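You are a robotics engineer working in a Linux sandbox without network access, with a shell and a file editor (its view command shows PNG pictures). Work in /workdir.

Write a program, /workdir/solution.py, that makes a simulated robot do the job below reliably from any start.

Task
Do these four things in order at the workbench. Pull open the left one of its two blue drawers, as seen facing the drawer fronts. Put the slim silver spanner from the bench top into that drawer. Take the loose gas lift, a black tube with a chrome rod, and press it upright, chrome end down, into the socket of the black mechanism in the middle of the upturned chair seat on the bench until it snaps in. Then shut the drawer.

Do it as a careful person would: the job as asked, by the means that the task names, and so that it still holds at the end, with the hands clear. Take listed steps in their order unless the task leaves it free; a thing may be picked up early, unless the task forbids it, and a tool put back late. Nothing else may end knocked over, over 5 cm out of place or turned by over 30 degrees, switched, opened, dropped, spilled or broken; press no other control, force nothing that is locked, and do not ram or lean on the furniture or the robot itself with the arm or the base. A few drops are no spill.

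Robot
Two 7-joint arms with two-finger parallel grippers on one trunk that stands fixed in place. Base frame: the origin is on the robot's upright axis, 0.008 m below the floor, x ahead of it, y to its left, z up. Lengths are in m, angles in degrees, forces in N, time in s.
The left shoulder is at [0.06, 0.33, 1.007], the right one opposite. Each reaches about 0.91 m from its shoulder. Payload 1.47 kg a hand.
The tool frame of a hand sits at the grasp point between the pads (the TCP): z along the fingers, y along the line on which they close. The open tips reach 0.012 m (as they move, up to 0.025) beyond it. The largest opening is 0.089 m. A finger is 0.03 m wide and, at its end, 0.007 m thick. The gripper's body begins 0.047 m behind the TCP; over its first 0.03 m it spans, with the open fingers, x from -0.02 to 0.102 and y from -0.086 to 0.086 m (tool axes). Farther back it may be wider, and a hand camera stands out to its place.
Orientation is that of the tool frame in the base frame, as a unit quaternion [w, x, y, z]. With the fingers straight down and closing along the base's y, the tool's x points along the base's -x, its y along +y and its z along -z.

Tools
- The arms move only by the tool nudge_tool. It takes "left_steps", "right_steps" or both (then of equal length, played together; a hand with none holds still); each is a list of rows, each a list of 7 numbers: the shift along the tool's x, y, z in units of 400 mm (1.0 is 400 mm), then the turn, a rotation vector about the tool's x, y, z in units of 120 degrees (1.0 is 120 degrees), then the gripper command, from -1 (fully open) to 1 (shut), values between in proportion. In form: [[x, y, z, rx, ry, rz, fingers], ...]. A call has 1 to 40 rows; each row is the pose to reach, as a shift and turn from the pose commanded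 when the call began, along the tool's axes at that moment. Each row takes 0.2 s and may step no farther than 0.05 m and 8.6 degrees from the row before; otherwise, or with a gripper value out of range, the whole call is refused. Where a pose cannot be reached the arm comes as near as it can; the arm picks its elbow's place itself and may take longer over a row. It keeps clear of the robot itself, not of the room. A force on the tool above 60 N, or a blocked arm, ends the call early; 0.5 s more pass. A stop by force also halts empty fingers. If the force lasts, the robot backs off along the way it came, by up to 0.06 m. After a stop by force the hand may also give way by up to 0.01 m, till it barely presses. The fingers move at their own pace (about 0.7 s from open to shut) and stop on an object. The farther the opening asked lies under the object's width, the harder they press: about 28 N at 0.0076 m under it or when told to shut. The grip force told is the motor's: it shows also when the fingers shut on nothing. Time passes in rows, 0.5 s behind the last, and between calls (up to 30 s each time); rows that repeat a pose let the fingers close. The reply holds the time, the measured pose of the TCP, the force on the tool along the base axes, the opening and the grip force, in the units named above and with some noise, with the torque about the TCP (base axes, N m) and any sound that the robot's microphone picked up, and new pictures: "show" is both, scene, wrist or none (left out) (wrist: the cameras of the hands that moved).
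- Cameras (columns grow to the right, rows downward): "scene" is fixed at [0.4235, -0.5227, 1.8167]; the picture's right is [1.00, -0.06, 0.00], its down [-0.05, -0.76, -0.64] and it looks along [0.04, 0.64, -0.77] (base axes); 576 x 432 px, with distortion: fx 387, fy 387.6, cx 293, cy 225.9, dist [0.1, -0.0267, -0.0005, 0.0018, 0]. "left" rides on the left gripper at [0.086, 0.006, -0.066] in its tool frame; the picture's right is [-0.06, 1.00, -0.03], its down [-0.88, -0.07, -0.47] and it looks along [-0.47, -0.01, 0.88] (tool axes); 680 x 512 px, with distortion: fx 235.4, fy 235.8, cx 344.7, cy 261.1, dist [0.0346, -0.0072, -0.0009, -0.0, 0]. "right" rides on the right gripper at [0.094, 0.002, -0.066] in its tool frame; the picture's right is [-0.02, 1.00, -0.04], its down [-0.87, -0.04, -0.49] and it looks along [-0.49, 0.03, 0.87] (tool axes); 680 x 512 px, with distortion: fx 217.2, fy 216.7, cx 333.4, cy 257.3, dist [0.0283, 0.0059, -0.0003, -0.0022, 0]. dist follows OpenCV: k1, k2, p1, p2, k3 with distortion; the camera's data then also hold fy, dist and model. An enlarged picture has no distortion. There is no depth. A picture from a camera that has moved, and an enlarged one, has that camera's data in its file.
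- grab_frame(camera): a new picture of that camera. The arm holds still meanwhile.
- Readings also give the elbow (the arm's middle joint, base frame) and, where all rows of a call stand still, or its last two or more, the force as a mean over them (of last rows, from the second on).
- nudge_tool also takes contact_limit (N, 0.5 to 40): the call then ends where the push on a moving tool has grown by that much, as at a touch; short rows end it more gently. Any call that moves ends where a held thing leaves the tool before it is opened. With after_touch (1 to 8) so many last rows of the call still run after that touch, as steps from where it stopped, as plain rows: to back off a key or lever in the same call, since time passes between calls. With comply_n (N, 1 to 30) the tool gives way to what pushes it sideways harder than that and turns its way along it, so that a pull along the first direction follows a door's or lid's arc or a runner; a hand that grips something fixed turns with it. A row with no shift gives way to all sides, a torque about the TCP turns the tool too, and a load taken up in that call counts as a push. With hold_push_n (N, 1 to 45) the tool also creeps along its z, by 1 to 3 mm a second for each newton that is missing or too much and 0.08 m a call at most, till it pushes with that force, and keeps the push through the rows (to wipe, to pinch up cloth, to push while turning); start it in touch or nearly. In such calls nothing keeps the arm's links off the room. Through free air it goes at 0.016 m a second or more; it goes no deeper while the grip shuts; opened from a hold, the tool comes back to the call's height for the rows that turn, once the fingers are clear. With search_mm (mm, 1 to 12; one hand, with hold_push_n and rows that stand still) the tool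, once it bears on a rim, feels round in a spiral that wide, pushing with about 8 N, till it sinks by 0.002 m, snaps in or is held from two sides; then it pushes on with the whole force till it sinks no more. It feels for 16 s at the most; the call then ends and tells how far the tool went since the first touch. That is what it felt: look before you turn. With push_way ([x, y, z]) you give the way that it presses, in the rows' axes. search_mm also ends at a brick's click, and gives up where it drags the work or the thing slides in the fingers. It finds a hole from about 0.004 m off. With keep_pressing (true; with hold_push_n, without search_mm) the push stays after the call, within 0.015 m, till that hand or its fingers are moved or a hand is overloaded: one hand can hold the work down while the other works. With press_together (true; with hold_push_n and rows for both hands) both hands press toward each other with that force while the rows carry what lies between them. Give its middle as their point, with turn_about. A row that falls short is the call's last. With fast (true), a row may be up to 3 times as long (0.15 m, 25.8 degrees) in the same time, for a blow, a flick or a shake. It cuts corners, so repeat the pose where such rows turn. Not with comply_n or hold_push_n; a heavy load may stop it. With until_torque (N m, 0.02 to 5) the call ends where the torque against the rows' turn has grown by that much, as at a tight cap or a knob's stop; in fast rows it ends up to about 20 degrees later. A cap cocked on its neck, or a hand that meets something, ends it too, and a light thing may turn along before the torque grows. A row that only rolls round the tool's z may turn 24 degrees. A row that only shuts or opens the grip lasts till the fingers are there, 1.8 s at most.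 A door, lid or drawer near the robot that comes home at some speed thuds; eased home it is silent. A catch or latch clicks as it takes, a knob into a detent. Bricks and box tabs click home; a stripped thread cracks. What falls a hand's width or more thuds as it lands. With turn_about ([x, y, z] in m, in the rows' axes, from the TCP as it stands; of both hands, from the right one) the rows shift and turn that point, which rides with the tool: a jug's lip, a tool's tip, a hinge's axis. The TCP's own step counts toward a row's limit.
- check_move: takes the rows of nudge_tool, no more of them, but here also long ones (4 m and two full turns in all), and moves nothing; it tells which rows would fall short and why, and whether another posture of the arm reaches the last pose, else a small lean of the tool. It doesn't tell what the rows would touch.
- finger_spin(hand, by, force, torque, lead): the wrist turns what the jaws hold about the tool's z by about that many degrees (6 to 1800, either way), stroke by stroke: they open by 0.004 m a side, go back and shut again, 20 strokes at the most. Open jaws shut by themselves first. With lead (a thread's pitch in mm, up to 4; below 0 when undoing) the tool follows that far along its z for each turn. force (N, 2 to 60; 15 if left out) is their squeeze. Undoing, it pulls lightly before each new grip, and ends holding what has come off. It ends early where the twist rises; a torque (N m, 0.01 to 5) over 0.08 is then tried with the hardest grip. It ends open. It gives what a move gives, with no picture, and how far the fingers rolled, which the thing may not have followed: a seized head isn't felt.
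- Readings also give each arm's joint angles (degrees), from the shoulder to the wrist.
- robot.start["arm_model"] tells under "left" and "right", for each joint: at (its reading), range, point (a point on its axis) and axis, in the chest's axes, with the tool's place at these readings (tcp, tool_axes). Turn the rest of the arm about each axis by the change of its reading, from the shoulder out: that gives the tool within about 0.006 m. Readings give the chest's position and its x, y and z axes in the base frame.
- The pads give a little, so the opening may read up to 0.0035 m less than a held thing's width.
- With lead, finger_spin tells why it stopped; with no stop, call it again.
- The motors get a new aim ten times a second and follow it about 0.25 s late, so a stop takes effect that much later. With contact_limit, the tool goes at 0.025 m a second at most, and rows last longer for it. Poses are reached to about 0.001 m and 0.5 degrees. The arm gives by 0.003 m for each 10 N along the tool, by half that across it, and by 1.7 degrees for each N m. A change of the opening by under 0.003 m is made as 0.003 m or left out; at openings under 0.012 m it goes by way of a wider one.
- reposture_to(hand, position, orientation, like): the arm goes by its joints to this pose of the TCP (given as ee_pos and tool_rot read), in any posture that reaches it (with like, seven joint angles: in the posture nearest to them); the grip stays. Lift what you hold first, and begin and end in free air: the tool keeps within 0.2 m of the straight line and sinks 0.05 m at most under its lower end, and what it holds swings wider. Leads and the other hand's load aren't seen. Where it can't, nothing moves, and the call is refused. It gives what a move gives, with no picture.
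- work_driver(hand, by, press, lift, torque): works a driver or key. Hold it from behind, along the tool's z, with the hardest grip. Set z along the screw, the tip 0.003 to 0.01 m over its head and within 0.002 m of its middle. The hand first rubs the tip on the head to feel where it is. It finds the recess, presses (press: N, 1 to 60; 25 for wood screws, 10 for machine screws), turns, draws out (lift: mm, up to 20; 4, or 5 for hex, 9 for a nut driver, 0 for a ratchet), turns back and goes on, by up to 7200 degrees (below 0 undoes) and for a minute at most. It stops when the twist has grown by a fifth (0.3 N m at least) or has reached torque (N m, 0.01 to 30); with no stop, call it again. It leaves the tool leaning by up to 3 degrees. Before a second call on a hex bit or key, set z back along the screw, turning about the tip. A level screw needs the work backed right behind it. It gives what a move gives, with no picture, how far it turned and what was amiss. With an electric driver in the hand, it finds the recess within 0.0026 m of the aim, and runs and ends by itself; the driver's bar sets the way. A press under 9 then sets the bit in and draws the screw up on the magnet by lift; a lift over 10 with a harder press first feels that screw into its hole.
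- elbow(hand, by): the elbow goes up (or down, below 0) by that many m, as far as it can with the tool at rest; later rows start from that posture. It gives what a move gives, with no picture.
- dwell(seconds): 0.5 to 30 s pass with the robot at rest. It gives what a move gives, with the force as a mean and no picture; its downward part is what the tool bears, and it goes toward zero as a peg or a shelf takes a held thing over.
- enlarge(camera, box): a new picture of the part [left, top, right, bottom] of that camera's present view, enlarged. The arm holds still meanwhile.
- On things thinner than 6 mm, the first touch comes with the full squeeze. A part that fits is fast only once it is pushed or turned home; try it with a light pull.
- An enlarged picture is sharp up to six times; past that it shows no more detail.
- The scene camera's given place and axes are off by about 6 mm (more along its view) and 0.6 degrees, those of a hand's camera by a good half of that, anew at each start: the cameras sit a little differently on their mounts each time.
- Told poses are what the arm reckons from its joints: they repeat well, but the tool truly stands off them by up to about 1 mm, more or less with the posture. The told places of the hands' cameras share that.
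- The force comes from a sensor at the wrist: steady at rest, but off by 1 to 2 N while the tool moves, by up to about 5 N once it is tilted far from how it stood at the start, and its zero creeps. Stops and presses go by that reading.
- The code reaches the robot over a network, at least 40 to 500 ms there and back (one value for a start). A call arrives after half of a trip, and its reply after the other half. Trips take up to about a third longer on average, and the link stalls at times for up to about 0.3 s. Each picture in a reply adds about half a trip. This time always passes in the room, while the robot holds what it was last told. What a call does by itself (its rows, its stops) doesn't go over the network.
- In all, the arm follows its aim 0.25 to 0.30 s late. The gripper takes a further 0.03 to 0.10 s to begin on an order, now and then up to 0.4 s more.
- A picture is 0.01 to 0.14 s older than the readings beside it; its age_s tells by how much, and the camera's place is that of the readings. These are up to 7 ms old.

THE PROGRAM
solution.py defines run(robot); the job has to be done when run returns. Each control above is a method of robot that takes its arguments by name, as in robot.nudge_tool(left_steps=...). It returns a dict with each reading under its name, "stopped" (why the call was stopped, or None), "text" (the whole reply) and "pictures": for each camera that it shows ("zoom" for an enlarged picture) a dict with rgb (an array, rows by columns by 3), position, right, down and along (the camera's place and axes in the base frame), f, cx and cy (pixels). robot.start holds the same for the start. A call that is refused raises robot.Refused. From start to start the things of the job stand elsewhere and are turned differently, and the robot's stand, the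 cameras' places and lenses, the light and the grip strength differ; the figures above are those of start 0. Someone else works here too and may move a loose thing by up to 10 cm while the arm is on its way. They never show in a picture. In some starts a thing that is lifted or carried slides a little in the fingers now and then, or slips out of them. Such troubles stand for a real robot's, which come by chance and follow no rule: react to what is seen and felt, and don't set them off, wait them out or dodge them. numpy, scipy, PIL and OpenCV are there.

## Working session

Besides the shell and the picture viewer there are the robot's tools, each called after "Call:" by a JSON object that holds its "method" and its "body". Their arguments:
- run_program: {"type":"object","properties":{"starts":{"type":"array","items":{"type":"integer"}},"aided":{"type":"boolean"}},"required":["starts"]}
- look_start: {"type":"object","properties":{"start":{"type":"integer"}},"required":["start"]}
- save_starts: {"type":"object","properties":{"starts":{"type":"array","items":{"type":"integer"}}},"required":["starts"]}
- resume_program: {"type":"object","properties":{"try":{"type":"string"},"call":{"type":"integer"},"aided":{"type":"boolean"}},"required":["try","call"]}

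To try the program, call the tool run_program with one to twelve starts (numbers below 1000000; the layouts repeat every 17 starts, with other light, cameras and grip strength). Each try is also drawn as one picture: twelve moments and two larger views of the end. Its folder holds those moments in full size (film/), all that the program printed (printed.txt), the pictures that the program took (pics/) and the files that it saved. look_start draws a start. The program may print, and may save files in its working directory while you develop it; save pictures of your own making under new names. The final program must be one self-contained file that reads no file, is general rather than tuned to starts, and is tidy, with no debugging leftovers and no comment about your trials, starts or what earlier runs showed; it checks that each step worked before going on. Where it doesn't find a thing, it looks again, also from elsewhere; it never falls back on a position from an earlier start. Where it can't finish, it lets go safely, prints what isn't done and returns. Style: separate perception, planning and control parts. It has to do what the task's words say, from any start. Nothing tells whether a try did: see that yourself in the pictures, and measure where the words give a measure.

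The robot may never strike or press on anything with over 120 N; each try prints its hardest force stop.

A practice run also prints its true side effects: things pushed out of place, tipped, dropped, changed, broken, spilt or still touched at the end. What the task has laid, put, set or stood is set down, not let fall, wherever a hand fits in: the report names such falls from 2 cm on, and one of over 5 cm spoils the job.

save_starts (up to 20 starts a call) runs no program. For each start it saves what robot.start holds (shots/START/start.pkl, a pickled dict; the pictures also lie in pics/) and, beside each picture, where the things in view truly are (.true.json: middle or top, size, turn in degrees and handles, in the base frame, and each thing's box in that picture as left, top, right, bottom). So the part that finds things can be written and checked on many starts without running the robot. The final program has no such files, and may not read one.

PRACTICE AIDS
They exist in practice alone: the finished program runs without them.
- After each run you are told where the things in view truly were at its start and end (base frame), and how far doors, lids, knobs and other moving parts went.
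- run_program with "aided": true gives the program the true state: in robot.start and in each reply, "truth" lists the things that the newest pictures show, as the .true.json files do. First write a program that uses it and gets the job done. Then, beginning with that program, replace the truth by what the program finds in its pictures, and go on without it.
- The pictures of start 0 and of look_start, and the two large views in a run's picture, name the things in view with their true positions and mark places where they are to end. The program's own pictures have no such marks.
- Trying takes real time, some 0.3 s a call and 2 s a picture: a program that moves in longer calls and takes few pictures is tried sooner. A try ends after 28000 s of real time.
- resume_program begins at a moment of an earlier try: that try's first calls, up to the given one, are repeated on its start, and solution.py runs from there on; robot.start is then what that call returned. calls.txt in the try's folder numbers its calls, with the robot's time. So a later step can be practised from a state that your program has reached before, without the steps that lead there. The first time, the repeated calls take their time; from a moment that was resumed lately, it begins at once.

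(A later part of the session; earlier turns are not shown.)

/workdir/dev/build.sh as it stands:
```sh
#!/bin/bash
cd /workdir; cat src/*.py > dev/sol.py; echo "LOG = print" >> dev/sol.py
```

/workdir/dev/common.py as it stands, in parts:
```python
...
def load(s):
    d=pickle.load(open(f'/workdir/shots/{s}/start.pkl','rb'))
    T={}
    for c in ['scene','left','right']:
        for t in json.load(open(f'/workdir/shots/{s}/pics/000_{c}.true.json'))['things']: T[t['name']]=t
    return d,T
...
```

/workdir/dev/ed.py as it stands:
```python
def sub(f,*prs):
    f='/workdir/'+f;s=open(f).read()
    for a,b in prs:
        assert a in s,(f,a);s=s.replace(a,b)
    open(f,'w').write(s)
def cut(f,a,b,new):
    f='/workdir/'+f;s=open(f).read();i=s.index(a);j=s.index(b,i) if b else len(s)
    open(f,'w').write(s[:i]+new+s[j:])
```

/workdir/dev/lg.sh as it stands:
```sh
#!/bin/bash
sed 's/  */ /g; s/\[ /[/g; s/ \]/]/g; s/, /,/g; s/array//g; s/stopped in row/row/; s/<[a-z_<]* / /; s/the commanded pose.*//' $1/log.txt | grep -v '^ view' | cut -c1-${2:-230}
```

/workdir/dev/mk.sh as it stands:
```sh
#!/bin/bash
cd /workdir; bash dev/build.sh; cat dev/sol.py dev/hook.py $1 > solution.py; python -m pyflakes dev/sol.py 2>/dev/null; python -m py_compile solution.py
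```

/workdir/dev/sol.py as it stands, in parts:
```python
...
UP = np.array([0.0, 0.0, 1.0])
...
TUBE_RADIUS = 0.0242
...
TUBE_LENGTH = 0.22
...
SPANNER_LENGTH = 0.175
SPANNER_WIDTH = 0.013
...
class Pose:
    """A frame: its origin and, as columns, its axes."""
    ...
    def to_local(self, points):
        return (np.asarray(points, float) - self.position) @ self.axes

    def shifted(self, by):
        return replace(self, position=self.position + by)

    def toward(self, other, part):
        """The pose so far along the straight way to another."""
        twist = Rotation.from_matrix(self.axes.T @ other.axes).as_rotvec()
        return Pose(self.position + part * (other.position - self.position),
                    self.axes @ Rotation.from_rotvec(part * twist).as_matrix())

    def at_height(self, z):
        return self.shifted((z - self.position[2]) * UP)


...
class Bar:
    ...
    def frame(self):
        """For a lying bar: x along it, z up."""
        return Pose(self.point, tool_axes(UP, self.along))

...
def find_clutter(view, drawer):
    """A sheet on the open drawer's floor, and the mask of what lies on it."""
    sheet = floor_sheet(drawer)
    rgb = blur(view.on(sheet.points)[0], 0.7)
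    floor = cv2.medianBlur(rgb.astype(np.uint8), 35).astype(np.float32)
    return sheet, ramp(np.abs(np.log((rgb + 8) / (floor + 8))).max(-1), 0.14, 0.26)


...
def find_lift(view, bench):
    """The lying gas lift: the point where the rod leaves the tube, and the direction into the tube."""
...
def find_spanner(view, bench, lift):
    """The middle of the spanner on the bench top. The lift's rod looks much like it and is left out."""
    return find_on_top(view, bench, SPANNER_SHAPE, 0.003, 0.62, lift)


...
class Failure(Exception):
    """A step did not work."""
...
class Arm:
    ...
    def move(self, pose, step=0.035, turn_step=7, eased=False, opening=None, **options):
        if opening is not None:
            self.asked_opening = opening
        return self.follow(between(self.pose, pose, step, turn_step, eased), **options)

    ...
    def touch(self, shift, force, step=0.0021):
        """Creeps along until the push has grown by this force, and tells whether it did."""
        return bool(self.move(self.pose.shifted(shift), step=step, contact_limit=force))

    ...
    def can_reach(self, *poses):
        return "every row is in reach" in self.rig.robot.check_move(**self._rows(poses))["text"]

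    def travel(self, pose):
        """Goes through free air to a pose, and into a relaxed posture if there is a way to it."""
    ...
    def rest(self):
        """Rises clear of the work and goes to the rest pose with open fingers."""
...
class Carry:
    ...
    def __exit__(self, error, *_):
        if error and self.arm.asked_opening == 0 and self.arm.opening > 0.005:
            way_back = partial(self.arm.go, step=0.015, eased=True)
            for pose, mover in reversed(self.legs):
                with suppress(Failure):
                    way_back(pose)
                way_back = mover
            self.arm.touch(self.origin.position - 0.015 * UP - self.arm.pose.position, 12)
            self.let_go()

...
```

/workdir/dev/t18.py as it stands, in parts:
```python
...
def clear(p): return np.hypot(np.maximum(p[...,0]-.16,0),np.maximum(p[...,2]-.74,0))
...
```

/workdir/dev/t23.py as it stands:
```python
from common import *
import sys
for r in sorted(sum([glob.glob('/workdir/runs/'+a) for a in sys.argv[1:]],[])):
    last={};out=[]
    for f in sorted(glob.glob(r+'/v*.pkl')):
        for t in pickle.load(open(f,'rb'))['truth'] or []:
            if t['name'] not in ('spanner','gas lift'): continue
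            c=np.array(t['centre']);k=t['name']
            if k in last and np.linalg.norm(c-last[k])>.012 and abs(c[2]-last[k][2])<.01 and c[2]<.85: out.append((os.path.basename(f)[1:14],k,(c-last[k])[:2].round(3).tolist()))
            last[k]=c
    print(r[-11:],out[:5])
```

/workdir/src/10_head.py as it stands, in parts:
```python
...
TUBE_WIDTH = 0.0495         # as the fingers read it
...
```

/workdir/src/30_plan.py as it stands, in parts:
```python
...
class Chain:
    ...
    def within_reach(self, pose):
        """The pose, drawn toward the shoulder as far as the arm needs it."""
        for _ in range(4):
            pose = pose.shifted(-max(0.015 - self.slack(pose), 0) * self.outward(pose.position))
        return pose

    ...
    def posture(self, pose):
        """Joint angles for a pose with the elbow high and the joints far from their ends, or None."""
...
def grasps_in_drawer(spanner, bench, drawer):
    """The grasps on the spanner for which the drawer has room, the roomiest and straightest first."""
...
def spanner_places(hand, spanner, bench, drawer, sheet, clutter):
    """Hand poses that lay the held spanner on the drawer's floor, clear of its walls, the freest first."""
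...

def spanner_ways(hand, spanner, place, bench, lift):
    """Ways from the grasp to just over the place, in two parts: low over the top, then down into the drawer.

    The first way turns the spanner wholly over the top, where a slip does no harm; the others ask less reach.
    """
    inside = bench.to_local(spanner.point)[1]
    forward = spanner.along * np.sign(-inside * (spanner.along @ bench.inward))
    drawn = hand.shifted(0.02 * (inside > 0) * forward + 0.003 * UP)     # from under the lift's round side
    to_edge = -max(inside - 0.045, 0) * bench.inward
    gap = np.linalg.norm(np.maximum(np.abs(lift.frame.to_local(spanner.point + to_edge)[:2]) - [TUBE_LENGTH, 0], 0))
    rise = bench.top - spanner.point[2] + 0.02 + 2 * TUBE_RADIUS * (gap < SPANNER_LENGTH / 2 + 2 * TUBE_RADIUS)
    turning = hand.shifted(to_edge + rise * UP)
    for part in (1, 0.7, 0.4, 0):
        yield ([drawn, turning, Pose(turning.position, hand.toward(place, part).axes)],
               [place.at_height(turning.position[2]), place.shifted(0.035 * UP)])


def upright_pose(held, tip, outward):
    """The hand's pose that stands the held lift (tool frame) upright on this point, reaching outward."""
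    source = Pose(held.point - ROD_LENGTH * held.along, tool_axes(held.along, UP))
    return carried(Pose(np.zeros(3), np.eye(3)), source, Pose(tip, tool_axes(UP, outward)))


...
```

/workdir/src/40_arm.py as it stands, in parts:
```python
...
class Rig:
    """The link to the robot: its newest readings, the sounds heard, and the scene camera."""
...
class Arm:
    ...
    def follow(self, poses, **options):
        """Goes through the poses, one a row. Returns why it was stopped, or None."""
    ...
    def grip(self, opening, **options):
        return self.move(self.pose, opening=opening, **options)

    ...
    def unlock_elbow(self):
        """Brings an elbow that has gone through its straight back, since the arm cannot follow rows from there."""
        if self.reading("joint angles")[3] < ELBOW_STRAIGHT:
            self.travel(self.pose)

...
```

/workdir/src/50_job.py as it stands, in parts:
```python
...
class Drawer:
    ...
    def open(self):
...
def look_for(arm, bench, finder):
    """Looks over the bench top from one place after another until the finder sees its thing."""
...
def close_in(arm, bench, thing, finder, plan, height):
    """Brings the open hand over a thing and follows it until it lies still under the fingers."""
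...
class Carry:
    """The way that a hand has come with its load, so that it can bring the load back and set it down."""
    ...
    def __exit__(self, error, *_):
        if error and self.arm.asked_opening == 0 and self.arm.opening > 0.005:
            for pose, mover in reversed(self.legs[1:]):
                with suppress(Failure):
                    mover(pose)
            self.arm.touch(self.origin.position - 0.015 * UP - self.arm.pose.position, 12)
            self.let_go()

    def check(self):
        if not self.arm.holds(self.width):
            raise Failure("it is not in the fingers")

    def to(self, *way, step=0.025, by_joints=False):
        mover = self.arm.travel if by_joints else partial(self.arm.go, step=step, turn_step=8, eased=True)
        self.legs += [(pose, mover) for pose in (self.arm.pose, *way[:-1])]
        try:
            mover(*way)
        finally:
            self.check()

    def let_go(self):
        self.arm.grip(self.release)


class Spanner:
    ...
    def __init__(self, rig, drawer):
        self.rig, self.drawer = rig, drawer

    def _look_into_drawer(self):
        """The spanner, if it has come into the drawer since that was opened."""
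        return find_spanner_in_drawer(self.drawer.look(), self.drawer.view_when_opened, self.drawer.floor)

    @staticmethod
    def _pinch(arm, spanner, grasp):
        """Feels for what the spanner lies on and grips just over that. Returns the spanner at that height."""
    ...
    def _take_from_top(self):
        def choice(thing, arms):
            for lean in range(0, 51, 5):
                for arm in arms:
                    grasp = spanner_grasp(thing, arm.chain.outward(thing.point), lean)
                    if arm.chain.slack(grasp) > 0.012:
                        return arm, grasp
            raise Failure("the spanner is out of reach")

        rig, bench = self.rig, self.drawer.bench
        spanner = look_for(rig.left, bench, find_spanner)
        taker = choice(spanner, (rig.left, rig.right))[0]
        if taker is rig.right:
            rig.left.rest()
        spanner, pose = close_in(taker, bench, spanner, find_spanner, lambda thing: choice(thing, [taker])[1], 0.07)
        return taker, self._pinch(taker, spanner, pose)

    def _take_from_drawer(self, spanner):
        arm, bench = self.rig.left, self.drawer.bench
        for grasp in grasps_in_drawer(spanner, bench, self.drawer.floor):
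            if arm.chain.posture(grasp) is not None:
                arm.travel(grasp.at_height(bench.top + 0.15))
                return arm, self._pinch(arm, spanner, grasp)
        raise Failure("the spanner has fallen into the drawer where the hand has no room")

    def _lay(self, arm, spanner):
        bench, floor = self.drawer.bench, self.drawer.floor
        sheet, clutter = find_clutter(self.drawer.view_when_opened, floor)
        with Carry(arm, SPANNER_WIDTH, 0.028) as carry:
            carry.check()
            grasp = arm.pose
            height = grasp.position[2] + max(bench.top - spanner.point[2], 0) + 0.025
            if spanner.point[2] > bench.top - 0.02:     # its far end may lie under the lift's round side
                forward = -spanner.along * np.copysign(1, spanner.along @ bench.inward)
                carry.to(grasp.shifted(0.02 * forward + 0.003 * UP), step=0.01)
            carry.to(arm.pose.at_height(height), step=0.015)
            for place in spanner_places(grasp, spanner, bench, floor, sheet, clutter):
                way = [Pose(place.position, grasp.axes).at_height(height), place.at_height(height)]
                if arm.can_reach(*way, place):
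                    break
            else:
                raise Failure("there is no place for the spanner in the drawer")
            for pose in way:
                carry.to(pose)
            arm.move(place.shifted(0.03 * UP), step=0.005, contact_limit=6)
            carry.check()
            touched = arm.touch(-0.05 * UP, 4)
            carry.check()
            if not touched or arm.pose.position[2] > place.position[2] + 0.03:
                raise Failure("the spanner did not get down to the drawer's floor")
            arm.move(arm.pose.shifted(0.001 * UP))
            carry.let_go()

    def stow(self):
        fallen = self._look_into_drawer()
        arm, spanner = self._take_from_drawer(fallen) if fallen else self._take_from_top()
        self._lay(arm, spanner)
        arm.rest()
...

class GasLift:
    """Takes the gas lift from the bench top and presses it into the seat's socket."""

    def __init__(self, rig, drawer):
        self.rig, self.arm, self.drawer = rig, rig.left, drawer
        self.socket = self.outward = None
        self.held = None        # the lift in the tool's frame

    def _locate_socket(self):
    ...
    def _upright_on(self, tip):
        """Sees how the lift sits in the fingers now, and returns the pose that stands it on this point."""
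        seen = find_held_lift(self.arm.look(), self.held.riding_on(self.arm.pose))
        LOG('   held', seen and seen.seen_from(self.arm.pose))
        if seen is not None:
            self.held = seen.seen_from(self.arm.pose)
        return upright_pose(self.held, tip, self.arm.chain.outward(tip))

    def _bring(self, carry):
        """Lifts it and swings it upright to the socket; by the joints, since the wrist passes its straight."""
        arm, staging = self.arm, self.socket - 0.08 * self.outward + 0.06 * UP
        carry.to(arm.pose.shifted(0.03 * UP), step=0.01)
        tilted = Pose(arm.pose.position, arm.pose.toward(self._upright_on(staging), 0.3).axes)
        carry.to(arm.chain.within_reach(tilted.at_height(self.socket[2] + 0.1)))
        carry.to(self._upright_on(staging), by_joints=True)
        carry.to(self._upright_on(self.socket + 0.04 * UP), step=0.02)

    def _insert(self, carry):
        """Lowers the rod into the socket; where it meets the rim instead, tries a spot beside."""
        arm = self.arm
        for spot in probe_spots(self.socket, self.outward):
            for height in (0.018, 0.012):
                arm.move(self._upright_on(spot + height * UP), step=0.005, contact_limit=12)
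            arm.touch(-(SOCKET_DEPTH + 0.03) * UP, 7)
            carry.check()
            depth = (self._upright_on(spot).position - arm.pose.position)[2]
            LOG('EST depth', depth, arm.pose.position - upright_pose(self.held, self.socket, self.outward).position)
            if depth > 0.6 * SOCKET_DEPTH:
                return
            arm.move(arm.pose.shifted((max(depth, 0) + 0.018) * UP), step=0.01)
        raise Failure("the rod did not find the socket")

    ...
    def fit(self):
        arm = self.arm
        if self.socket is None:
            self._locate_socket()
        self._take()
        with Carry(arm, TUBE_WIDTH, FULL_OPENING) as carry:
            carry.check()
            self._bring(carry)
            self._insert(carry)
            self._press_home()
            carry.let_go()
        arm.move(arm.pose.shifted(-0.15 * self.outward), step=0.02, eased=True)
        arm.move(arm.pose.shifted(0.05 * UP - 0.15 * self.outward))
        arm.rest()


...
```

```bash
cd /workdir/dev && python - <<'E'
from ed import *
cut('src/30_plan.py','def spanner_ways','def upright_pose','''def spanner_ways(hand, spanner, place, bench, lift):
    """Ways from the grasp to just over the place, in two parts: low over the top, then down into the drawer.

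    The first way turns the spanner wholly over the top, where it cannot fall far; the others ask less reach.
    """
    inside = bench.to_local(spanner.point)[1]
    off_lift = -np.copysign(0.02, spanner.along @ bench.inward) * spanner.along * (inside > 0)
    to_edge = -max(inside - 0.045, 0) * bench.inward
    along, across, _ = np.abs(lift.frame.to_local(spanner.point + to_edge))
    near_lift = max(along - TUBE_LENGTH, across - TUBE_RADIUS) < SPANNER_LENGTH / 2 + 0.02
    rise = bench.top - spanner.point[2] + 0.02 + 2 * TUBE_RADIUS * near_lift
    turning = hand.shifted(to_edge + rise * UP)
    for part in (1, 0.7, 0.4, 0):
        yield ([hand.shifted(off_lift + 0.003 * UP), turning, Pose(turning.position, hand.toward(place, part).axes)],
               [place.at_height(turning.position[2]), place.shifted(0.035 * UP)])


''')
sub('src/50_job.py',
('''            for pose, mover in reversed(self.legs[1:]):
                with suppress(Failure):
                    mover(pose)
''','''            way_back = partial(self.arm.go, step=0.015, eased=True)
            for pose, mover in reversed(self.legs):
                with suppress(Failure):
                    way_back(pose)
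                way_back = mover
'''),
('''        self.legs += [(pose, mover) for pose in (self.arm.pose, *way[:-1])]
        try:
            mover(*way)
        finally:
            self.check()
''','''        self.legs += [(pose, mover) for pose in way[:-1]]
        try:
            mover(*way)
        finally:
            self.check()
        self.legs.append((way[-1], mover))
'''),
('''        self.rig, self.drawer = rig, drawer

    def _look_into''','''        self.rig, self.drawer = rig, drawer
        self.lift = None

    def _find_beside_lift(self, view, bench):
        self.lift = find_lift(view, bench) or self.lift
        return self.lift and find_spanner(view, bench, self.lift)

    def _look_into'''),
('look_for(rig.left, bench, find_spanner)','look_for(rig.left, bench, self._find_beside_lift)'),
('''        spanner, pose = close_in(taker, bench, spanner, find_spanner, lambda thing: choice(thing, [taker])[1], 0.07)
''','''        spanner, pose = close_in(taker, bench, spanner, partial(find_spanner, lift=self.lift),
                                 lambda thing: choice(thing, [taker])[1], 0.07)
'''),
('''        carry.to(arm.pose.shifted(0.03 * UP), step=0.01)
        tilted = Pose(arm.pose.position, arm.pose.toward(self._upright_on(staging), 0.3).axes)
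        carry.to(arm.chain.within_reach(tilted.at_height(self.socket[2] + 0.1)))
        carry.to(self._upright_on(staging), by_joints=True)
        carry.to(self._upright_on(self.socket + 0.04 * UP), step=0.02)
''','''        carry.to(arm.pose.shifted(0.03 * UP), step=0.01)
        upright = self._upright_on(staging)
        tilted = Pose(arm.pose.position, arm.pose.toward(upright, 0.3).axes)
        carry.to(arm.chain.within_reach(tilted.at_height(self.socket[2] + 0.1)), step=0.035)
        carry.to(upright, by_joints=True)
        carry.to(self._upright_on(self.socket + 0.03 * UP), step=0.02)
'''),
('''                arm.move(self._upright_on(spot + height * UP), step=0.005, contact_limit=12)
''','''                arm.unlock_elbow()
                arm.move(self._upright_on(spot + height * UP), step=0.005, contact_limit=12)
'''),
('''        arm.move(arm.pose.shifted(-0.15 * self.outward), step=0.02, eased=True)
        arm.move(arm.pose.shifted(0.05 * UP - 0.15 * self.outward))
''','''        arm.move(arm.pose.shifted(-0.15 * self.outward), step=0.02, eased=True)
        arm.move(arm.pose.shifted(0.05 * UP - 0.15 * self.outward))
'''))
cut('src/50_job.py','    def _take_from_drawer','class GasLift','''    def _take_from_drawer(self, spanner):
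        """Takes up a spanner that has fallen into the drawer, if the hand has room there."""
        arm, bench = self.rig.left, self.drawer.bench
        for grasp in grasps_in_drawer(spanner, bench, self.drawer.floor):
            if arm.chain.posture(grasp) is not None:
                arm.travel(grasp.at_height(bench.top + 0.15))
                return arm, self._pinch(arm, spanner, grasp)
        print("The spanner has fallen into the drawer and stays as it lies.")
        return None

    def _way_into_drawer(self, arm, spanner):
        bench, floor = self.drawer.bench, self.drawer.floor
        sheet, clutter = find_clutter(self.drawer.view_when_opened, floor)
        for place in spanner_places(arm.pose, spanner, bench, floor, sheet, clutter):
            for over_top, down in spanner_ways(arm.pose, spanner, place, bench, self.lift):
                if arm.can_reach(*over_top, *down, place):
                    return over_top, down
        raise Failure("there is no place for the spanner in the drawer")

    def _lay(self, arm, spanner):
        with Carry(arm, SPANNER_WIDTH, 0.028) as carry:
            carry.check()
            over_top, down = self._way_into_drawer(arm, spanner)
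            carry.to(*over_top, step=0.012)
            carry.to(*down, step=0.045)
            touched = arm.touch(-0.055 * UP, 4)
            carry.check()
            if not touched:
                raise Failure("the spanner did not get down to the drawer's floor")
            arm.move(arm.pose.shifted(0.001 * UP))
            carry.let_go()
        arm.rest()

    def stow(self):
        fallen = self._look_into_drawer()
        if taken := self._take_from_drawer(fallen) if fallen else self._take_from_top():
            self._lay(*taken)
            if self._look_into_drawer() is None:
                raise Failure("the spanner is not seen in the drawer")


''')
E
cd /workdir && bash dev/mk.sh; awk 'length>120' dev/sol.py | grep -v LOG
```

```text
(no output)
```

```bash
cd /workdir/dev && python - <<'E'
from ed import *
sub('src/50_job.py',
('''        self.lift = None

    def _find''','''        self.lift, self.was_lifted = None, False

    def _find'''),
('''            over_top, down = self._way_into_drawer(arm, spanner)
''','''            over_top, down = self._way_into_drawer(arm, spanner)
            self.was_lifted = True
'''),
('        fallen = self._look_into_drawer()\n','        fallen = self.was_lifted and self._look_into_drawer()\n'))
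E
cd /workdir && bash dev/mk.sh
```

```text
(no output)
```

Call:
{"method": "run_program", "body": {"starts": [50,46,48,53,59,61], "aided": true}}

```text
start 50: the program ran to its end; ended at 221 s after 95 calls; force stops 0; side effects: none; picture: runs/018_start50/film.png
truly, at the start (base frame, m): tool drawer middle [0.737, 0.229, 0.618], slid to 0.0 (shut 0.0, open 0.36); spanner middle [0.714, 0.104, 0.748], turned 48.0 degrees; tilt mechanism middle [0.805, 0.699, 0.978], turned -43.0 degrees
truly, at the end (base frame, m): tool drawer middle [0.737, 0.229, 0.618], slid to 0.0 (shut 0.0, open 0.36); spanner middle [0.736, 0.164, 0.594], turned -42.0 degrees; tilt mechanism middle [0.805, 0.699, 0.978], turned -43.0 degrees; left-hand loop armrest middle [0.58, 0.574, 0.869], turned -43.0 degrees
truly, parts that move: tool drawer slides from 0 (shut) to 360 (open) mm: 0 at the start, 0 to 243.1 on the way, 0 at the end; gas lift tube of the bench seat slides from -100 (shut) to 0 (open) mm: -0 at the start, -0 to -0 on the way, -0 at the end; third swivel hood of the base turns from 0 (shut) to 360 (open) degrees: -0 at the start, -0 to -0 on the way, -0 at the end; tension knob of the bench seat turns from 0 (shut) to 1440 (open) degrees: 360 at the start, 360 to 360 on the way, 360 at the end; turntable turns from 0 (shut) to 360 (open) degrees: -0 at the start, -0 to 0.2 on the way, 0.2 at the end; height lever of the bench seat turns from 0 (shut) to 7 (open) degrees: -0 at the start, -0 to -0 on the way, -0 at the end; driver bit turns from 0 (shut) to 360 (open) degrees: -0 at the start, -0 to -0 on the way, -0 at the end; direction switch slides from 0 (shut) to 14 (open) mm: 0 at the start, 0 to 0 on the way, 0 at the end
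!! 209.2 touch<shut stopped in row 32 (left hand): the force on the tool changed by as much as was asked; the  {'heard': 'thud'}
All four steps are done.

start 46: the program ran to its end; ended at 239 s after 96 calls; force stops 0; side effects: none; picture: runs/018_start46/film.png
truly, at the start (base frame, m): tool drawer middle [0.755, 0.095, 0.624], slid to 0.0 (shut 0.0, open 0.36); spanner middle [0.717, -0.019, 0.753], turned 46.0 degrees; tilt mechanism middle [0.889, 0.55, 0.984], turned -51.0 degrees
truly, at the end (base frame, m): tool drawer middle [0.755, 0.095, 0.624], slid to -0.0 (shut 0.0, open 0.36); spanner middle [0.781, -0.009, 0.599], turned -41.0 degrees; tilt mechanism middle [0.889, 0.55, 0.984], turned -51.0 degrees; left-hand loop armrest middle [0.649, 0.459, 0.875], turned -51.0 degrees
truly, parts that move: tool drawer slides from 0 (shut) to 360 (open) mm: 0 at the start, 0 to 226.6 on the way, -0 at the end; gas lift tube of the bench seat slides from -100 (shut) to 0 (open) mm: -0 at the start, -0 to -0 on the way, -0 at the end; tension knob of the bench seat turns from 0 (shut) to 1440 (open) degrees: 360 at the start, 360 to 360 on the way, 360 at the end; height lever of the bench seat turns from 0 (shut) to 7 (open) degrees: -0 at the start, -0 to -0 on the way, -0 at the end; third swivel hood of the base turns from 0 (shut) to 360 (open) degrees: -0 at the start, -0 to -0 on the way, -0 at the end; driver bit turns from 0 (shut) to 360 (open) degrees: -0 at the start, -0 to -0 on the way, -0 at the end
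All four steps are done.

start 48: the program ran to its end; ended at 256 s after 113 calls; force stops 0; side effects: none; picture: runs/018_start48/film.png
truly, at the start (base frame, m): tool drawer middle [0.767, 0.161, 0.618], slid to 0.0 (shut 0.0, open 0.36); spanner middle [0.733, 0.051, 0.747], turned 58.0 degrees; tilt mechanism middle [0.85, 0.629, 0.978], turned -45.0 degrees
truly, at the end (base frame, m): tool drawer middle [0.767, 0.161, 0.618], slid to 0.0 (shut 0.0, open 0.36); spanner middle [0.684, 0.185, 0.593], turned -44.0 degrees; tilt mechanism middle [0.85, 0.629, 0.978], turned -45.0 degrees; left-hand loop armrest middle [0.621, 0.512, 0.869], turned -45.0 degrees
truly, parts that move: tool drawer slides from 0 (shut) to 360 (open) mm: 0 at the start, 0 to 244.2 on the way, 0 at the end; gas lift tube of the bench seat slides from -100 (shut) to 0 (open) mm: -0 at the start, -0 to -0 on the way, -0 at the end; tension knob of the bench seat turns from 0 (shut) to 1440 (open) degrees: 360 at the start, 360 to 360 on the way, 360 at the end; height lever of the bench seat turns from 0 (shut) to 7 (open) degrees: -0 at the start, -0 to -0 on the way, -0 at the end; driver bit turns from 0 (shut) to 360 (open) degrees: -0 at the start, -0 to -0 on the way, -0 at the end
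!! 71.7 go<to<_lay stopped in row 9 (right hand): the held thing left the tool; the commanded pose is now the {}
Trouble in putting the spanner into it: it is not in the fingers.
!! 244.6 touch<shut stopped in row 30 (left hand): the force on the tool changed by as much as was asked; the  {'heard': 'thud'}
All four steps are done.

start 53: the program ran to its end; ended at 229 s after 96 calls; force stops 0; side effects: none; picture: runs/018_start53/film.png
truly, at the start (base frame, m): tool drawer middle [0.733, 0.205, 0.624], slid to 0.0 (shut 0.0, open 0.36); spanner middle [0.695, 0.084, 0.753], turned 43.0 degrees; tilt mechanism middle [0.857, 0.664, 0.984], turned -50.0 degrees
truly, at the end (base frame, m): tool drawer middle [0.733, 0.205, 0.624], slid to 0.0 (shut 0.0, open 0.36); spanner middle [0.717, 0.154, 0.599], turned -49.0 degrees; tilt mechanism middle [0.857, 0.664, 0.984], turned -50.0 degrees; left-hand loop armrest middle [0.619, 0.568, 0.875], turned -50.0 degrees
truly, parts that move: tool drawer slides from 0 (shut) to 360 (open) mm: 0 at the start, 0 to 242.7 on the way, 0 at the end; gas lift tube of the bench seat slides from -100 (shut) to 0 (open) mm: -0 at the start, -0 to -0 on the way, -0 at the end; third swivel hood of the base turns from 0 (shut) to 360 (open) degrees: -0 at the start, -0 to -0 on the way, -0 at the end; third twin wheel of the base turns from 0 (shut) to 360 (open) degrees: 0 at the start, 0 to 0 on the way, 0 at the end; tension knob of the bench seat turns from 0 (shut) to 1440 (open) degrees: 360 at the start, 360 to 360 on the way, 360 at the end; turntable turns from 0 (shut) to 360 (open) degrees: -0 at the start, -0.1 to -0 on the way, -0.1 at the end; height lever of the bench seat turns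 from 0 (shut) to 7 (open) degrees: -0 at the start, -0 to -0 on the way, -0 at the end
All four steps are done.

start 59: the program ran to its end; ended at 277 s after 113 calls; force stops 0; side effects: none; picture: runs/018_start59/film.png
truly, at the start (base frame, m): tool drawer middle [0.714, 0.273, 0.619], slid to 0.0 (shut 0.0, open 0.36); spanner middle [0.686, 0.158, 0.748], turned 58.0 degrees; tilt mechanism middle [0.753, 0.746, 0.979], turned -39.0 degrees
truly, at the end (base frame, m): tool drawer middle [0.713, 0.273, 0.619], slid to 0.0005 (shut 0.0, open 0.36); spanner middle [0.759, 0.131, 0.594], turned -39.0 degrees; tilt mechanism middle [0.753, 0.746, 0.979], turned -39.0 degrees; left-hand loop armrest middle [0.536, 0.609, 0.87], turned -39.0 degrees
truly, parts that move: tool drawer slides from 0 (shut) to 360 (open) mm: 0 at the start, 0 to 226.9 on the way, 0.5 at the end; gas lift tube of the bench seat slides from -100 (shut) to 0 (open) mm: -0 at the start, -0 to -0 on the way, -0 at the end; third swivel hood of the base turns from 0 (shut) to 360 (open) degrees: -0 at the start, -0 to -0 on the way, -0 at the end; third twin wheel of the base turns from 0 (shut) to 360 (open) degrees: -0 at the start, -0 to -0 on the way, -0 at the end; tension knob of the bench seat turns from 0 (shut) to 1440 (open) degrees: 360 at the start, 360 to 360 on the way, 360 at the end; turntable turns from 0 (shut) to 360 (open) degrees: -0 at the start, -0 to -0 on the way, -0 at the end; height lever of the bench seat turns from 0 (shut) to 7 (open) degrees: -0 at the start, -0 to -0 on the way, -0 at the end; driver bit turns from 0 (shut) to 360 (open) degrees: -0 at the start, -0 to -0 on the way, -0 at the end
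!! 74.0 go<to<_lay stopped in row 19 (left hand): the held thing left the tool; the commanded pose is now the {}
Trouble in putting the spanner into it: it is not in the fingers.
!! 215.5 press<_press_home<fit stopped in row 10 (left hand): the arm was blocked; the commanded pose is now the measured {'heard': 'snap'}
All four steps are done.

start 61: the program ran to its end; ended at 211 s after 93 calls; force stops 0; side effects: none; picture: runs/018_start61/film.png
truly, at the start (base frame, m): tool drawer middle [0.653, 0.327, 0.635], slid to 0.0 (shut 0.0, open 0.36); spanner middle [0.627, 0.211, 0.764], turned 64.0 degrees; tilt mechanism middle [0.684, 0.801, 0.995], turned -38.0 degrees
truly, at the end (base frame, m): tool drawer middle [0.653, 0.327, 0.635], slid to -0.0 (shut 0.0, open 0.36); spanner middle [0.686, 0.216, 0.61], turned 143.0 degrees; tilt mechanism middle [0.684, 0.801, 0.995], turned -38.0 degrees; left-hand loop armrest middle [0.469, 0.66, 0.886], turned -38.0 degrees
truly, parts that move: tool drawer slides from 0 (shut) to 360 (open) mm: 0 at the start, 0 to 231.6 on the way, -0 at the end; gas lift tube of the bench seat slides from -100 (shut) to 0 (open) mm: -0 at the start, -0 to -0 on the way, -0 at the end; third swivel hood of the base turns from 0 (shut) to 360 (open) degrees: -0 at the start, -0 to -0 on the way, -0 at the end; tension knob of the bench seat turns from 0 (shut) to 1440 (open) degrees: 360 at the start, 360 to 360 on the way, 360 at the end; turntable turns from 0 (shut) to 360 (open) degrees: -0 at the start, -0 to -0 on the way, -0 at the end; height lever of the bench seat turns from 0 (shut) to 7 (open) degrees: -0 at the start, -0 to -0 on the way, -0 at the end; driver bit turns from 0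 (shut) to 360 (open) degrees: -0 at the start, -0 to -0 on the way, -0 at the end
All four steps are done.
```

```bash
cd /workdir && for r in 018_start48 018_start59; do echo == $r; bash dev/lg.sh runs/$r 260 | grep -B3 -A0 'left the tool' | head -42; done; echo; bash dev/lg.sh runs/018_start59 250 | sed -n '/EST depth/,$p' | head -12;  bash dev/lg.sh runs/018_start59 250 | grep -B14 'EST depth' | grep -v 'tube end'; echo; for r in 50 48 46 61; do bash dev/lg.sh runs/018_start$r 200 | grep -B4 'EST gap' | sed 's/q \[[^]]*\]//' | head -2; done; cd dev; python t23.py '018*'
```

```text
== 018_start48
67.6 touch r nud [0.7275,0.0436,0.7719] F [-0.5,0.0,1.0] T [-0.03,-0.03,-0.01] w 0.036 0 q [24,68,7,46,2,52,-32] row 7 (right hand): the force on the tool changed by as much as was asked; 
68.4 go r nud [0.7275,0.0438,0.7729] F [-0.4,0.1,0.1] T [-0.03,-0.07,-0.01] w 0.036 0 q [24,68,7,47,2,52,-32] 
69.4 grip r nud [0.7275,0.0438,0.7729] F [-0.5,0.1,0.2] T [-0.04,-0.05,-0.02] w 0.0129 24 q [24,68,7,47,2,52,-32] 
71.7 go r nud [0.6988,0.0152,0.7882] F [-0.2,-0.3,0.3] T [0.04,-0.02,0.01] w 0.0 19 q [22,54,7,70,3,43,-32] row 9 (right hand): the held thing left the tool; 
== 018_start59
67.2 touch l nud [0.6859,0.1558,0.7693] F [-0.3,0.2,1.3] T [0.0,0.02,-0.01] w 0.0344 0 q [19,49,-4,79,4,53,70] row 8 (left hand): the force on the tool changed by as much as was asked; 
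68.1 go l nud [0.6858,0.1556,0.7701] F [0.3,0.1,0.1] T [0.0,0.04,0.0] w 0.0344 0 q [19,48,-4,79,3,53,70] 
69.5 grip l nud [0.6858,0.1556,0.7701] F [0.2,0.0,0.5] T [0.0,0.02,0.0] w 0.0128 28 q [19,48,-4,79,3,53,70] 
74.0 go l nud [0.6606,0.1263,0.7877] F [0.1,0.2,0.3] T [-0.01,0.01,0.0] w 0.0 20 q [32,45,-17,83,15,54,136] row 19 (left hand): the held thing left the tool; 

EST depth 0.03776340066956574 [-0.0007 0.0003 -0.0378]
209.6 press l nud [0.7411,0.7508,1.1722] F [-4.3,0.2,10.8] T [-0.14,0.45,-0.37] w 0.0496 28 q [-59,38,38,69,-162,13,141] 
212.3 press l nud [0.7421,0.7522,1.1714] F [-5.2,-0.2,22.8] T [-0.18,0.42,-0.36] w 0.0496 28 q [-59,38,39,69,-163,14,141] 
215.5 press l nud [0.7427,0.7509,1.1577] F [-6.7,-0.4,-0.1] T [-0.15,0.18,-0.55] w 0.0496 28 q [-61,39,41,71,-165,16,142] row 10 (left hand): the arm was blocked; 
218.2 press l nud [0.7427,0.7509,1.1577] F [-6.9,-0.7,-0.2] T [-0.18,0.19,-0.44] w 0.0496 29 q [-61,39,41,71,-165,16,142] 
220.7 grip l nud [0.7435,0.7514,1.1559] F [-3.5,0.1,2.0] T [-0.17,0.2,-0.37] w 0.0888 0 q [-61,39,41,71,-166,16,142] 
223.8 fit l nud [0.6163,0.6723,1.1564] F [-3.3,0.1,1.5] T [-0.12,0.12,-0.37] w 0.0888 0 q [-115,23,90,114,-168,28,146] 
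225.7 fit l nud [0.4884,0.5938,1.2068] F [-3.5,0.5,2.1] T [-0.17,0.21,-0.44] w 0.0888 0 q [-154,49,131,139,-145,29,112] 
230.0 travel l rep [0.4339,0.3961,1.1675] F [-0.9,-0.6,1.5] T [0.06,-0.08,-0.02] w 0.0888 0 q [-8,-33,-1,120,-1,73,1] 
233.1 travel l rep [0.4957,0.0058,0.9105] F [-0.6,0.1,1.2] T [-0.04,-0.07,-0.04] w 0.0888 0 q [38,17,5,105,-19,60,103] 
 gap score 0.179 0.22399999999999987 1.0
239.2 travel l rep [0.5048,0.0183,0.9043] F [-2.6,0.6,0.8] T [-0.1,-0.21,-0.38] w 0.0888 0 q [46,35,11,90,-53,91,-141] 
REFUSED travel reposture_to it found no way there; nothing moved
191.9 travel l rep [0.6762,0.7107,1.2701] F [-3.4,0.2,-7.4] T [-0.17,0.21,-0.37] w 0.0496 28 q [-61,19,32,77,-151,3,142] 
 held Bar(point=([-0.0189,0.0009,0.0033]),along=([1. ,0.0057,-0.0054]))
195.4 go l nud [0.7421,0.7516,1.2433] F [-3.2,0.1,-7.2] T [-0.17,0.21,-0.34] w 0.0496 28 q [-48,37,19,54,-134,-1,123] 
 held Bar(point=([-0.0184,0.0001,0.004]),along=([1. ,0.0055,-0.0047]))
198.1 _insert l nud [0.7436,0.7522,1.2274] F [-3.3,0.1,-7.1] T [-0.18,0.22,-0.37] w 0.0496 28 q [-51,38,25,56,-142,1,127] 
 held Bar(point=([-0.0174,-0.0001,0.0034]),along=([1. ,0.0066,-0.0068]))
199.9 _insert l nud [0.7422,0.7524,1.2231] F [-3.4,-0.1,-7.2] T [-0.17,0.22,-0.32] w 0.0496 28 q [-52,37,28,58,-145,3,130] 
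206.2 touch l nud [0.7424,0.7527,1.1722] F [-2.9,0.0,-1.9] T [-0.15,0.21,-0.34] w 0.0496 28 q [-58,38,37,67,-160,12,140] row 28 (left hand): the force on the tool changed by as much as was asked; 
 held Bar(point=([-0.0174,0.0003,0.0033]),along=([0.9999,0.0106,-0.0021]))
EST depth 0.03776340066956574 [-0.0007 0.0003 -0.0378]

209.2 touch l nud [0.596,0.0708,0.6405] F [-1.2,1.6,-0.6] T [0.05,-0.04,-0.42] w 0.0116 28  row 32 (left hand): the force on the tool changed by as much as was asked; 
210.5 grip l nud [0.596,0.0706,0.6404] F [-1.5,1.0,-1.6] T [0.04,-0.26,-0.2] w 0.0343 0  
244.6 touch l nud [0.6182,0.0093,0.6396] F [-2.0,1.0,2.4] T [-0.06,-0.11,-0.06] w 0.0116 24  row 30 (left hand): the force on the tool changed by as much as was asked; 
245.6 grip l nud [0.6183,0.0092,0.6387] F [-0.2,-0.1,0.1] T [0.0,-0.04,0.02] w 0.0343 0  
225.5 touch l nud [0.5911,-0.0404,0.6448] F [-17.8,-9.8,0.6] T [-0.02,0.13,-0.37] w 0.0115 28  
227.1 grip l nud [0.591,-0.0406,0.6448] F [-0.4,0.8,-0.2] T [-0.07,-0.06,-0.11] w 0.0344 0  
200.1 touch l nud [0.5227,0.1609,0.6551] F [-17.6,-16.9,0.5] T [-0.1,0.21,0.03] w 0.0115 28  
201.6 grip l nud [0.5227,0.1607,0.6551] F [-0.3,0.3,0.2] T [-0.08,0.04,-0.01] w 0.0344 0  
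018_start46 []
018_start48 [('008_l__look_i', 'spanner', [-0.027, -0.027])]
018_start50 []
018_start53 []
018_start59 [('008_l__look_i', 'spanner', [-0.033, -0.029])]
018_start61 []
```

```bash
cd /workdir && cat > dev/t25.py <<'E'
from common import *
import sys,re
for r in sorted(sum([glob.glob('/workdir/runs/'+a) for a in sys.argv[1:]],[])):
    try: L=open(r+'/log.txt').read().split('\n')
    except: continue
    out=[]
    for l in L:
        if ' press<' in l:
            v=[eval(x) for x in re.findall(r'\[[^\]]*\]',l)[:2]];g=re.search(r' w (\S+) (\S+)',l)
            if not out: z0=v[0][2]
            out.append('%.1f/%.0fN%s%s'%((v[0][2]-z0)*1e3,v[1][2],'*' if 'snap' in l else '','B' if 'blocked' in l else ''))
    zs=[]
    for f in sorted(glob.glob(r+'/v*.pkl'))[-3:]:
        T={t['name']:t for t in pickle.load(open(f,'rb'))['truth'] or []}
        if 'gas lift' in T: zs.append(T['gas lift']['centre'][2])
    if out: print(r[-11:],g.group(2),*out,zs)
E
cd dev; python t25.py '01[2-8]_*'
```

```text
/015_start0 q 0.0/11N -1.2/23N* [1.089]
015_start11 q 0.0/10N -1.3/22N* [1.082]
/015_start2 q 0.0/11N -1.7/24N* [1.081]
/015_start5 q 0.0/11N -1.0/24N* [1.075]
016_start34 q 0.0/10N -1.2/22N* [1.089]
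016_start38 q 0.0/11N -1.2/23N* [1.079]
016_start40 q 0.0/11N -1.8/23N* [1.077]
016_start45 q 0.0/10N -2.4/23N* [1.082]
016_start48 q 0.0/10N -2.2/22N* [1.075]
017_start37 23 0.0/10N -1.3/22N* -1.2/0N [1.151, 1.091]
017_start41 28 0.0/11N -1.8/23N* -1.8/-1N [1.129, 1.073]
017_start43 25 0.0/10N -1.4/23N* -1.4/0N [1.142, 1.085]
017_start46 27 0.0/10N -2.3/23N* -2.1/1N [1.135, 1.081]
017_start48 24 0.0/10N -1.7/22N* -1.6/-1N [1.129, 1.075]
018_start46 28 0.0/11N -1.8/22N* -1.8/-1N [1.137, 1.081]
018_start48 24 0.0/12N -1.5/22N* -1.5/-0N [1.129, 1.075]
018_start50 28 0.0/10N -1.1/23N* -1.2/0N [1.128, 1.075]
018_start53 27 0.0/11N -1.7/23N* -1.6/-0N [1.136, 1.081]
018_start59 29 0.0/11N -0.8/23N -14.5/-0N*B -14.5/-0N [1.131, 1.076]
018_start61 28 0.0/11N -1.4/24N* -1.3/0N [1.148, 1.091]
```

View /workdir/runs/018_start59/film.png

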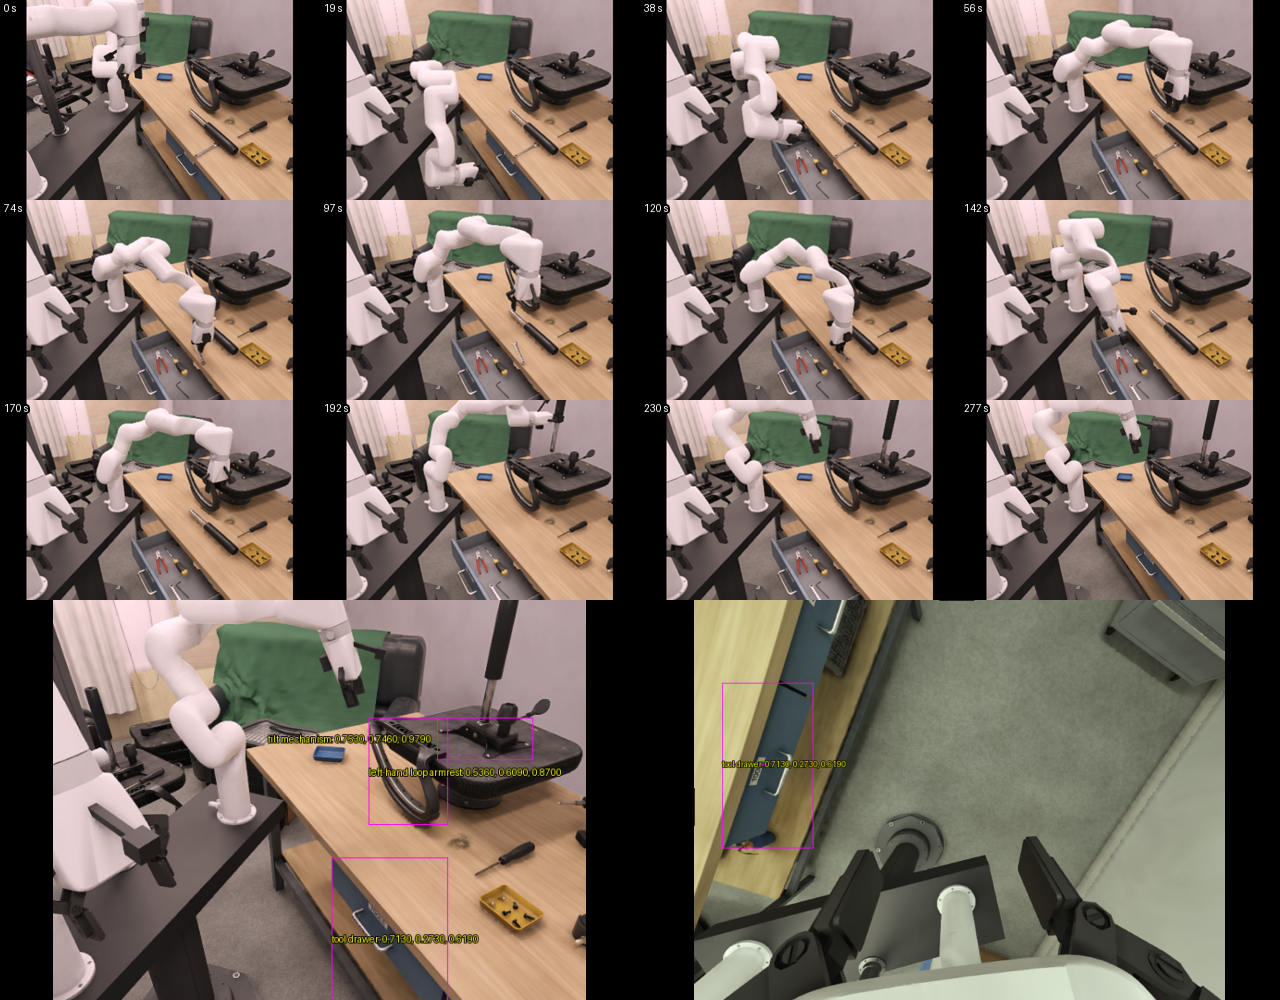

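```bash
cd /workdir && grep -n -E ' (206|209|212)\.' runs/018_start59/calls.txt | cut -c1-200; cat > dev/x_press.py <<'E'
def run(robot):
    rig=Rig(robot);arm=rig.left;seated=arm.pose
    def say(t): print(t,round(rig.readings['t'],1),((arm.pose.position-seated.position)*1e3).round(1),arm.force,arm.opening,rig.sounds,(rig.readings['stopped'] or '')[:50]);rig.sounds.clear()
    def press(f,n=10):
        arm.follow([seated.at_height(arm.pose.position[2])]*n,hold_push_n=f,push_way=(-UP@arm.pose.axes).tolist());say('press %d'%f)
    for f in (20,32,35,38,41,9): press(f)
    arm.grip(TUBE_WIDTH+.008);say('open');arm.move(seated.shifted(.025*UP),step=.01);say('up');arm.grip(0);say('shut')
    for f,n in ((20,5),(32,5),(45,3),(9,5)): press(f,n)
    arm.grip(TUBE_WIDTH+.008);arm.move(seated.shifted(.025*UP),step=.01);arm.grip(0);say('shut')
    arm.move(seated,step=.0126);say('push')
E
bash dev/mk.sh dev/x_press.py
```

```text
87:87 206.2 s nudge_tool
88:88 206.4 s grab_frame
89:89 209.6 s nudge_tool
90:90 212.3 s nudge_tool
```

Call:
{"method": "resume_program", "body": {"try": "018_start59", "call": 87, "aided": true}}

```text
start 59: the program ran to its end; ended at 242 s after 17 calls; force stops 0; side effects: bench mech lift tube is still touched; picture: runs/019_start59/film.png
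truly, at the start (base frame, m): tool drawer middle [0.714, 0.273, 0.619], slid to 0.0 (shut 0.0, open 0.36); spanner middle [0.686, 0.158, 0.748], turned 58.0 degrees; tilt mechanism middle [0.753, 0.746, 0.979], turned -39.0 degrees
truly, at the end (base frame, m): tool drawer middle [0.569, 0.098, 0.619], slid to 0.2269 (shut 0.0, open 0.36); spanner middle [0.615, -0.043, 0.594], turned -39.0 degrees; inside of the tool drawer top [0.592, 0.125, 0.59], turned 51.0 degrees; tilt mechanism middle [0.753, 0.747, 0.979], turned -39.0 degrees; gas lift tube of the bench seat middle [0.745, 0.753, 1.259], slid to -0.0 (shut -0.1, open 0.0); gas lift middle [0.745, 0.753, 1.075], turned 123.0 degrees; tension knob of the bench seat middle [0.81, 0.701, 1.053], turned to 360.0 degrees (shut 0.0, open 1440.0); short screw middle [0.722, 0.876, 0.953], turned -118.0 degrees; short screw middle [0.62, 0.749, 0.953], turned -155.0 degrees; chair seat middle [0.745, 0.753, 0.917], turned -39.0 degrees; height lever of the bench seat middle [0.884, 0.919, 1.004], turned to -0.0 degrees (shut 0.0, open 7.0); turntable middle [0.745, 0.753, 0.861], turned to 0.6 degrees (shut 0.0, open 360.0); left-hand loop armrest middle [0.538, 0.607, 0.87], turned -39.0 degrees
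truly, parts that move: tool drawer slides from 0 (shut) to 360 (open) mm: 0 at the start, 0 to 226.9 on the way, 226.9 at the end; gas lift tube of the bench seat slides from -100 (shut) to 0 (open) mm: -0 at the start, -0 to -0 on the way, -0 at the end; third swivel hood of the base turns from 0 (shut) to 360 (open) degrees: -0 at the start, -0 to -0 on the way, -0 at the end; tension knob of the bench seat turns from 0 (shut) to 1440 (open) degrees: 360 at the start, 360 to 360 on the way, 360 at the end; turntable turns from 0 (shut) to 360 (open) degrees: -0 at the start, -0.3 to 1 on the way, 0.6 at the end; height lever of the bench seat turns from 0 (shut) to 7 (open) degrees: -0 at the start, -0 to -0 on the way, -0 at the end; driver bit turns from 0 (shut) to 360 (open) degrees: -0 at the start, -0 to -0 on the way, -0 at the end
press 20 209.4 [-1.1 -1.7 -0.4] [-5.1 -0.6 11.2] 0.0496 [] 
press 32 212.2 [ 0.1 -1.3 -2. ] [-4.9 -2.2 21.6] 0.0496 ['snap'] 
press 35 214.9 [ 0.2 -1.3 -2.2] [-4.3 -2.5 25.9] 0.0496 [] 
!! 218.1 press stopped in row 10 (left hand): the arm was blocked; the commanded pose is now the measured {}
press 38 218.1 [ 0.2 -1.3 -2.5] [-6.4 -2.2 -0.7] 0.0496 [] stopped in row 10 (left hand): the arm was blocked
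!! 221.3 press stopped in row 10 (left hand): the arm was blocked; the commanded pose is now the measured {}
press 41 221.3 [ 0.  -1.5 -3.6] [-6.3 -1.4  0.3] 0.0496 [] stopped in row 10 (left hand): the arm was blocked
press 9 224.1 [ 0.1 -1.4 -3.4] [-7.3 -3.5  0. ] 0.0496 [] 
open 226.4 [ 1.4 -1.3 -4.8] [-3.5  0.4  2.2] 0.0572 [] 
up 227.7 [-0.4  2.4 23.3] [-3.4  0.5  2. ] 0.0572 [] 
shut 229.3 [ 0.8 -1.1 23.4] [-2.6 -2.5  3.1] 0.0496 [] 
press 20 231.1 [ 0.7 -1.1 23.3] [ 2.6 -1.3 18.6] 0.0496 [] 
press 32 232.8 [ 0.5 -1.2 22.6] [ 7.8 -0.1 30.1] 0.0496 [] 
press 45 234.1 [-1.4 -2.1  9.5] [ 2.3 -3.8 30.3] 0.0496 [] 
press 9 235.8 [-1.2 -2.   9.3] [ -8.6 -10.9  11.2] 0.05 [] 
shut 240.5 [ 4.  1. 11.] [-3.6 -9.2  2.3] 0.05 [] 
push 241.6 [ 3.7  0.9 11. ] [12.9 -1.6 11.8] 0.05 []
```

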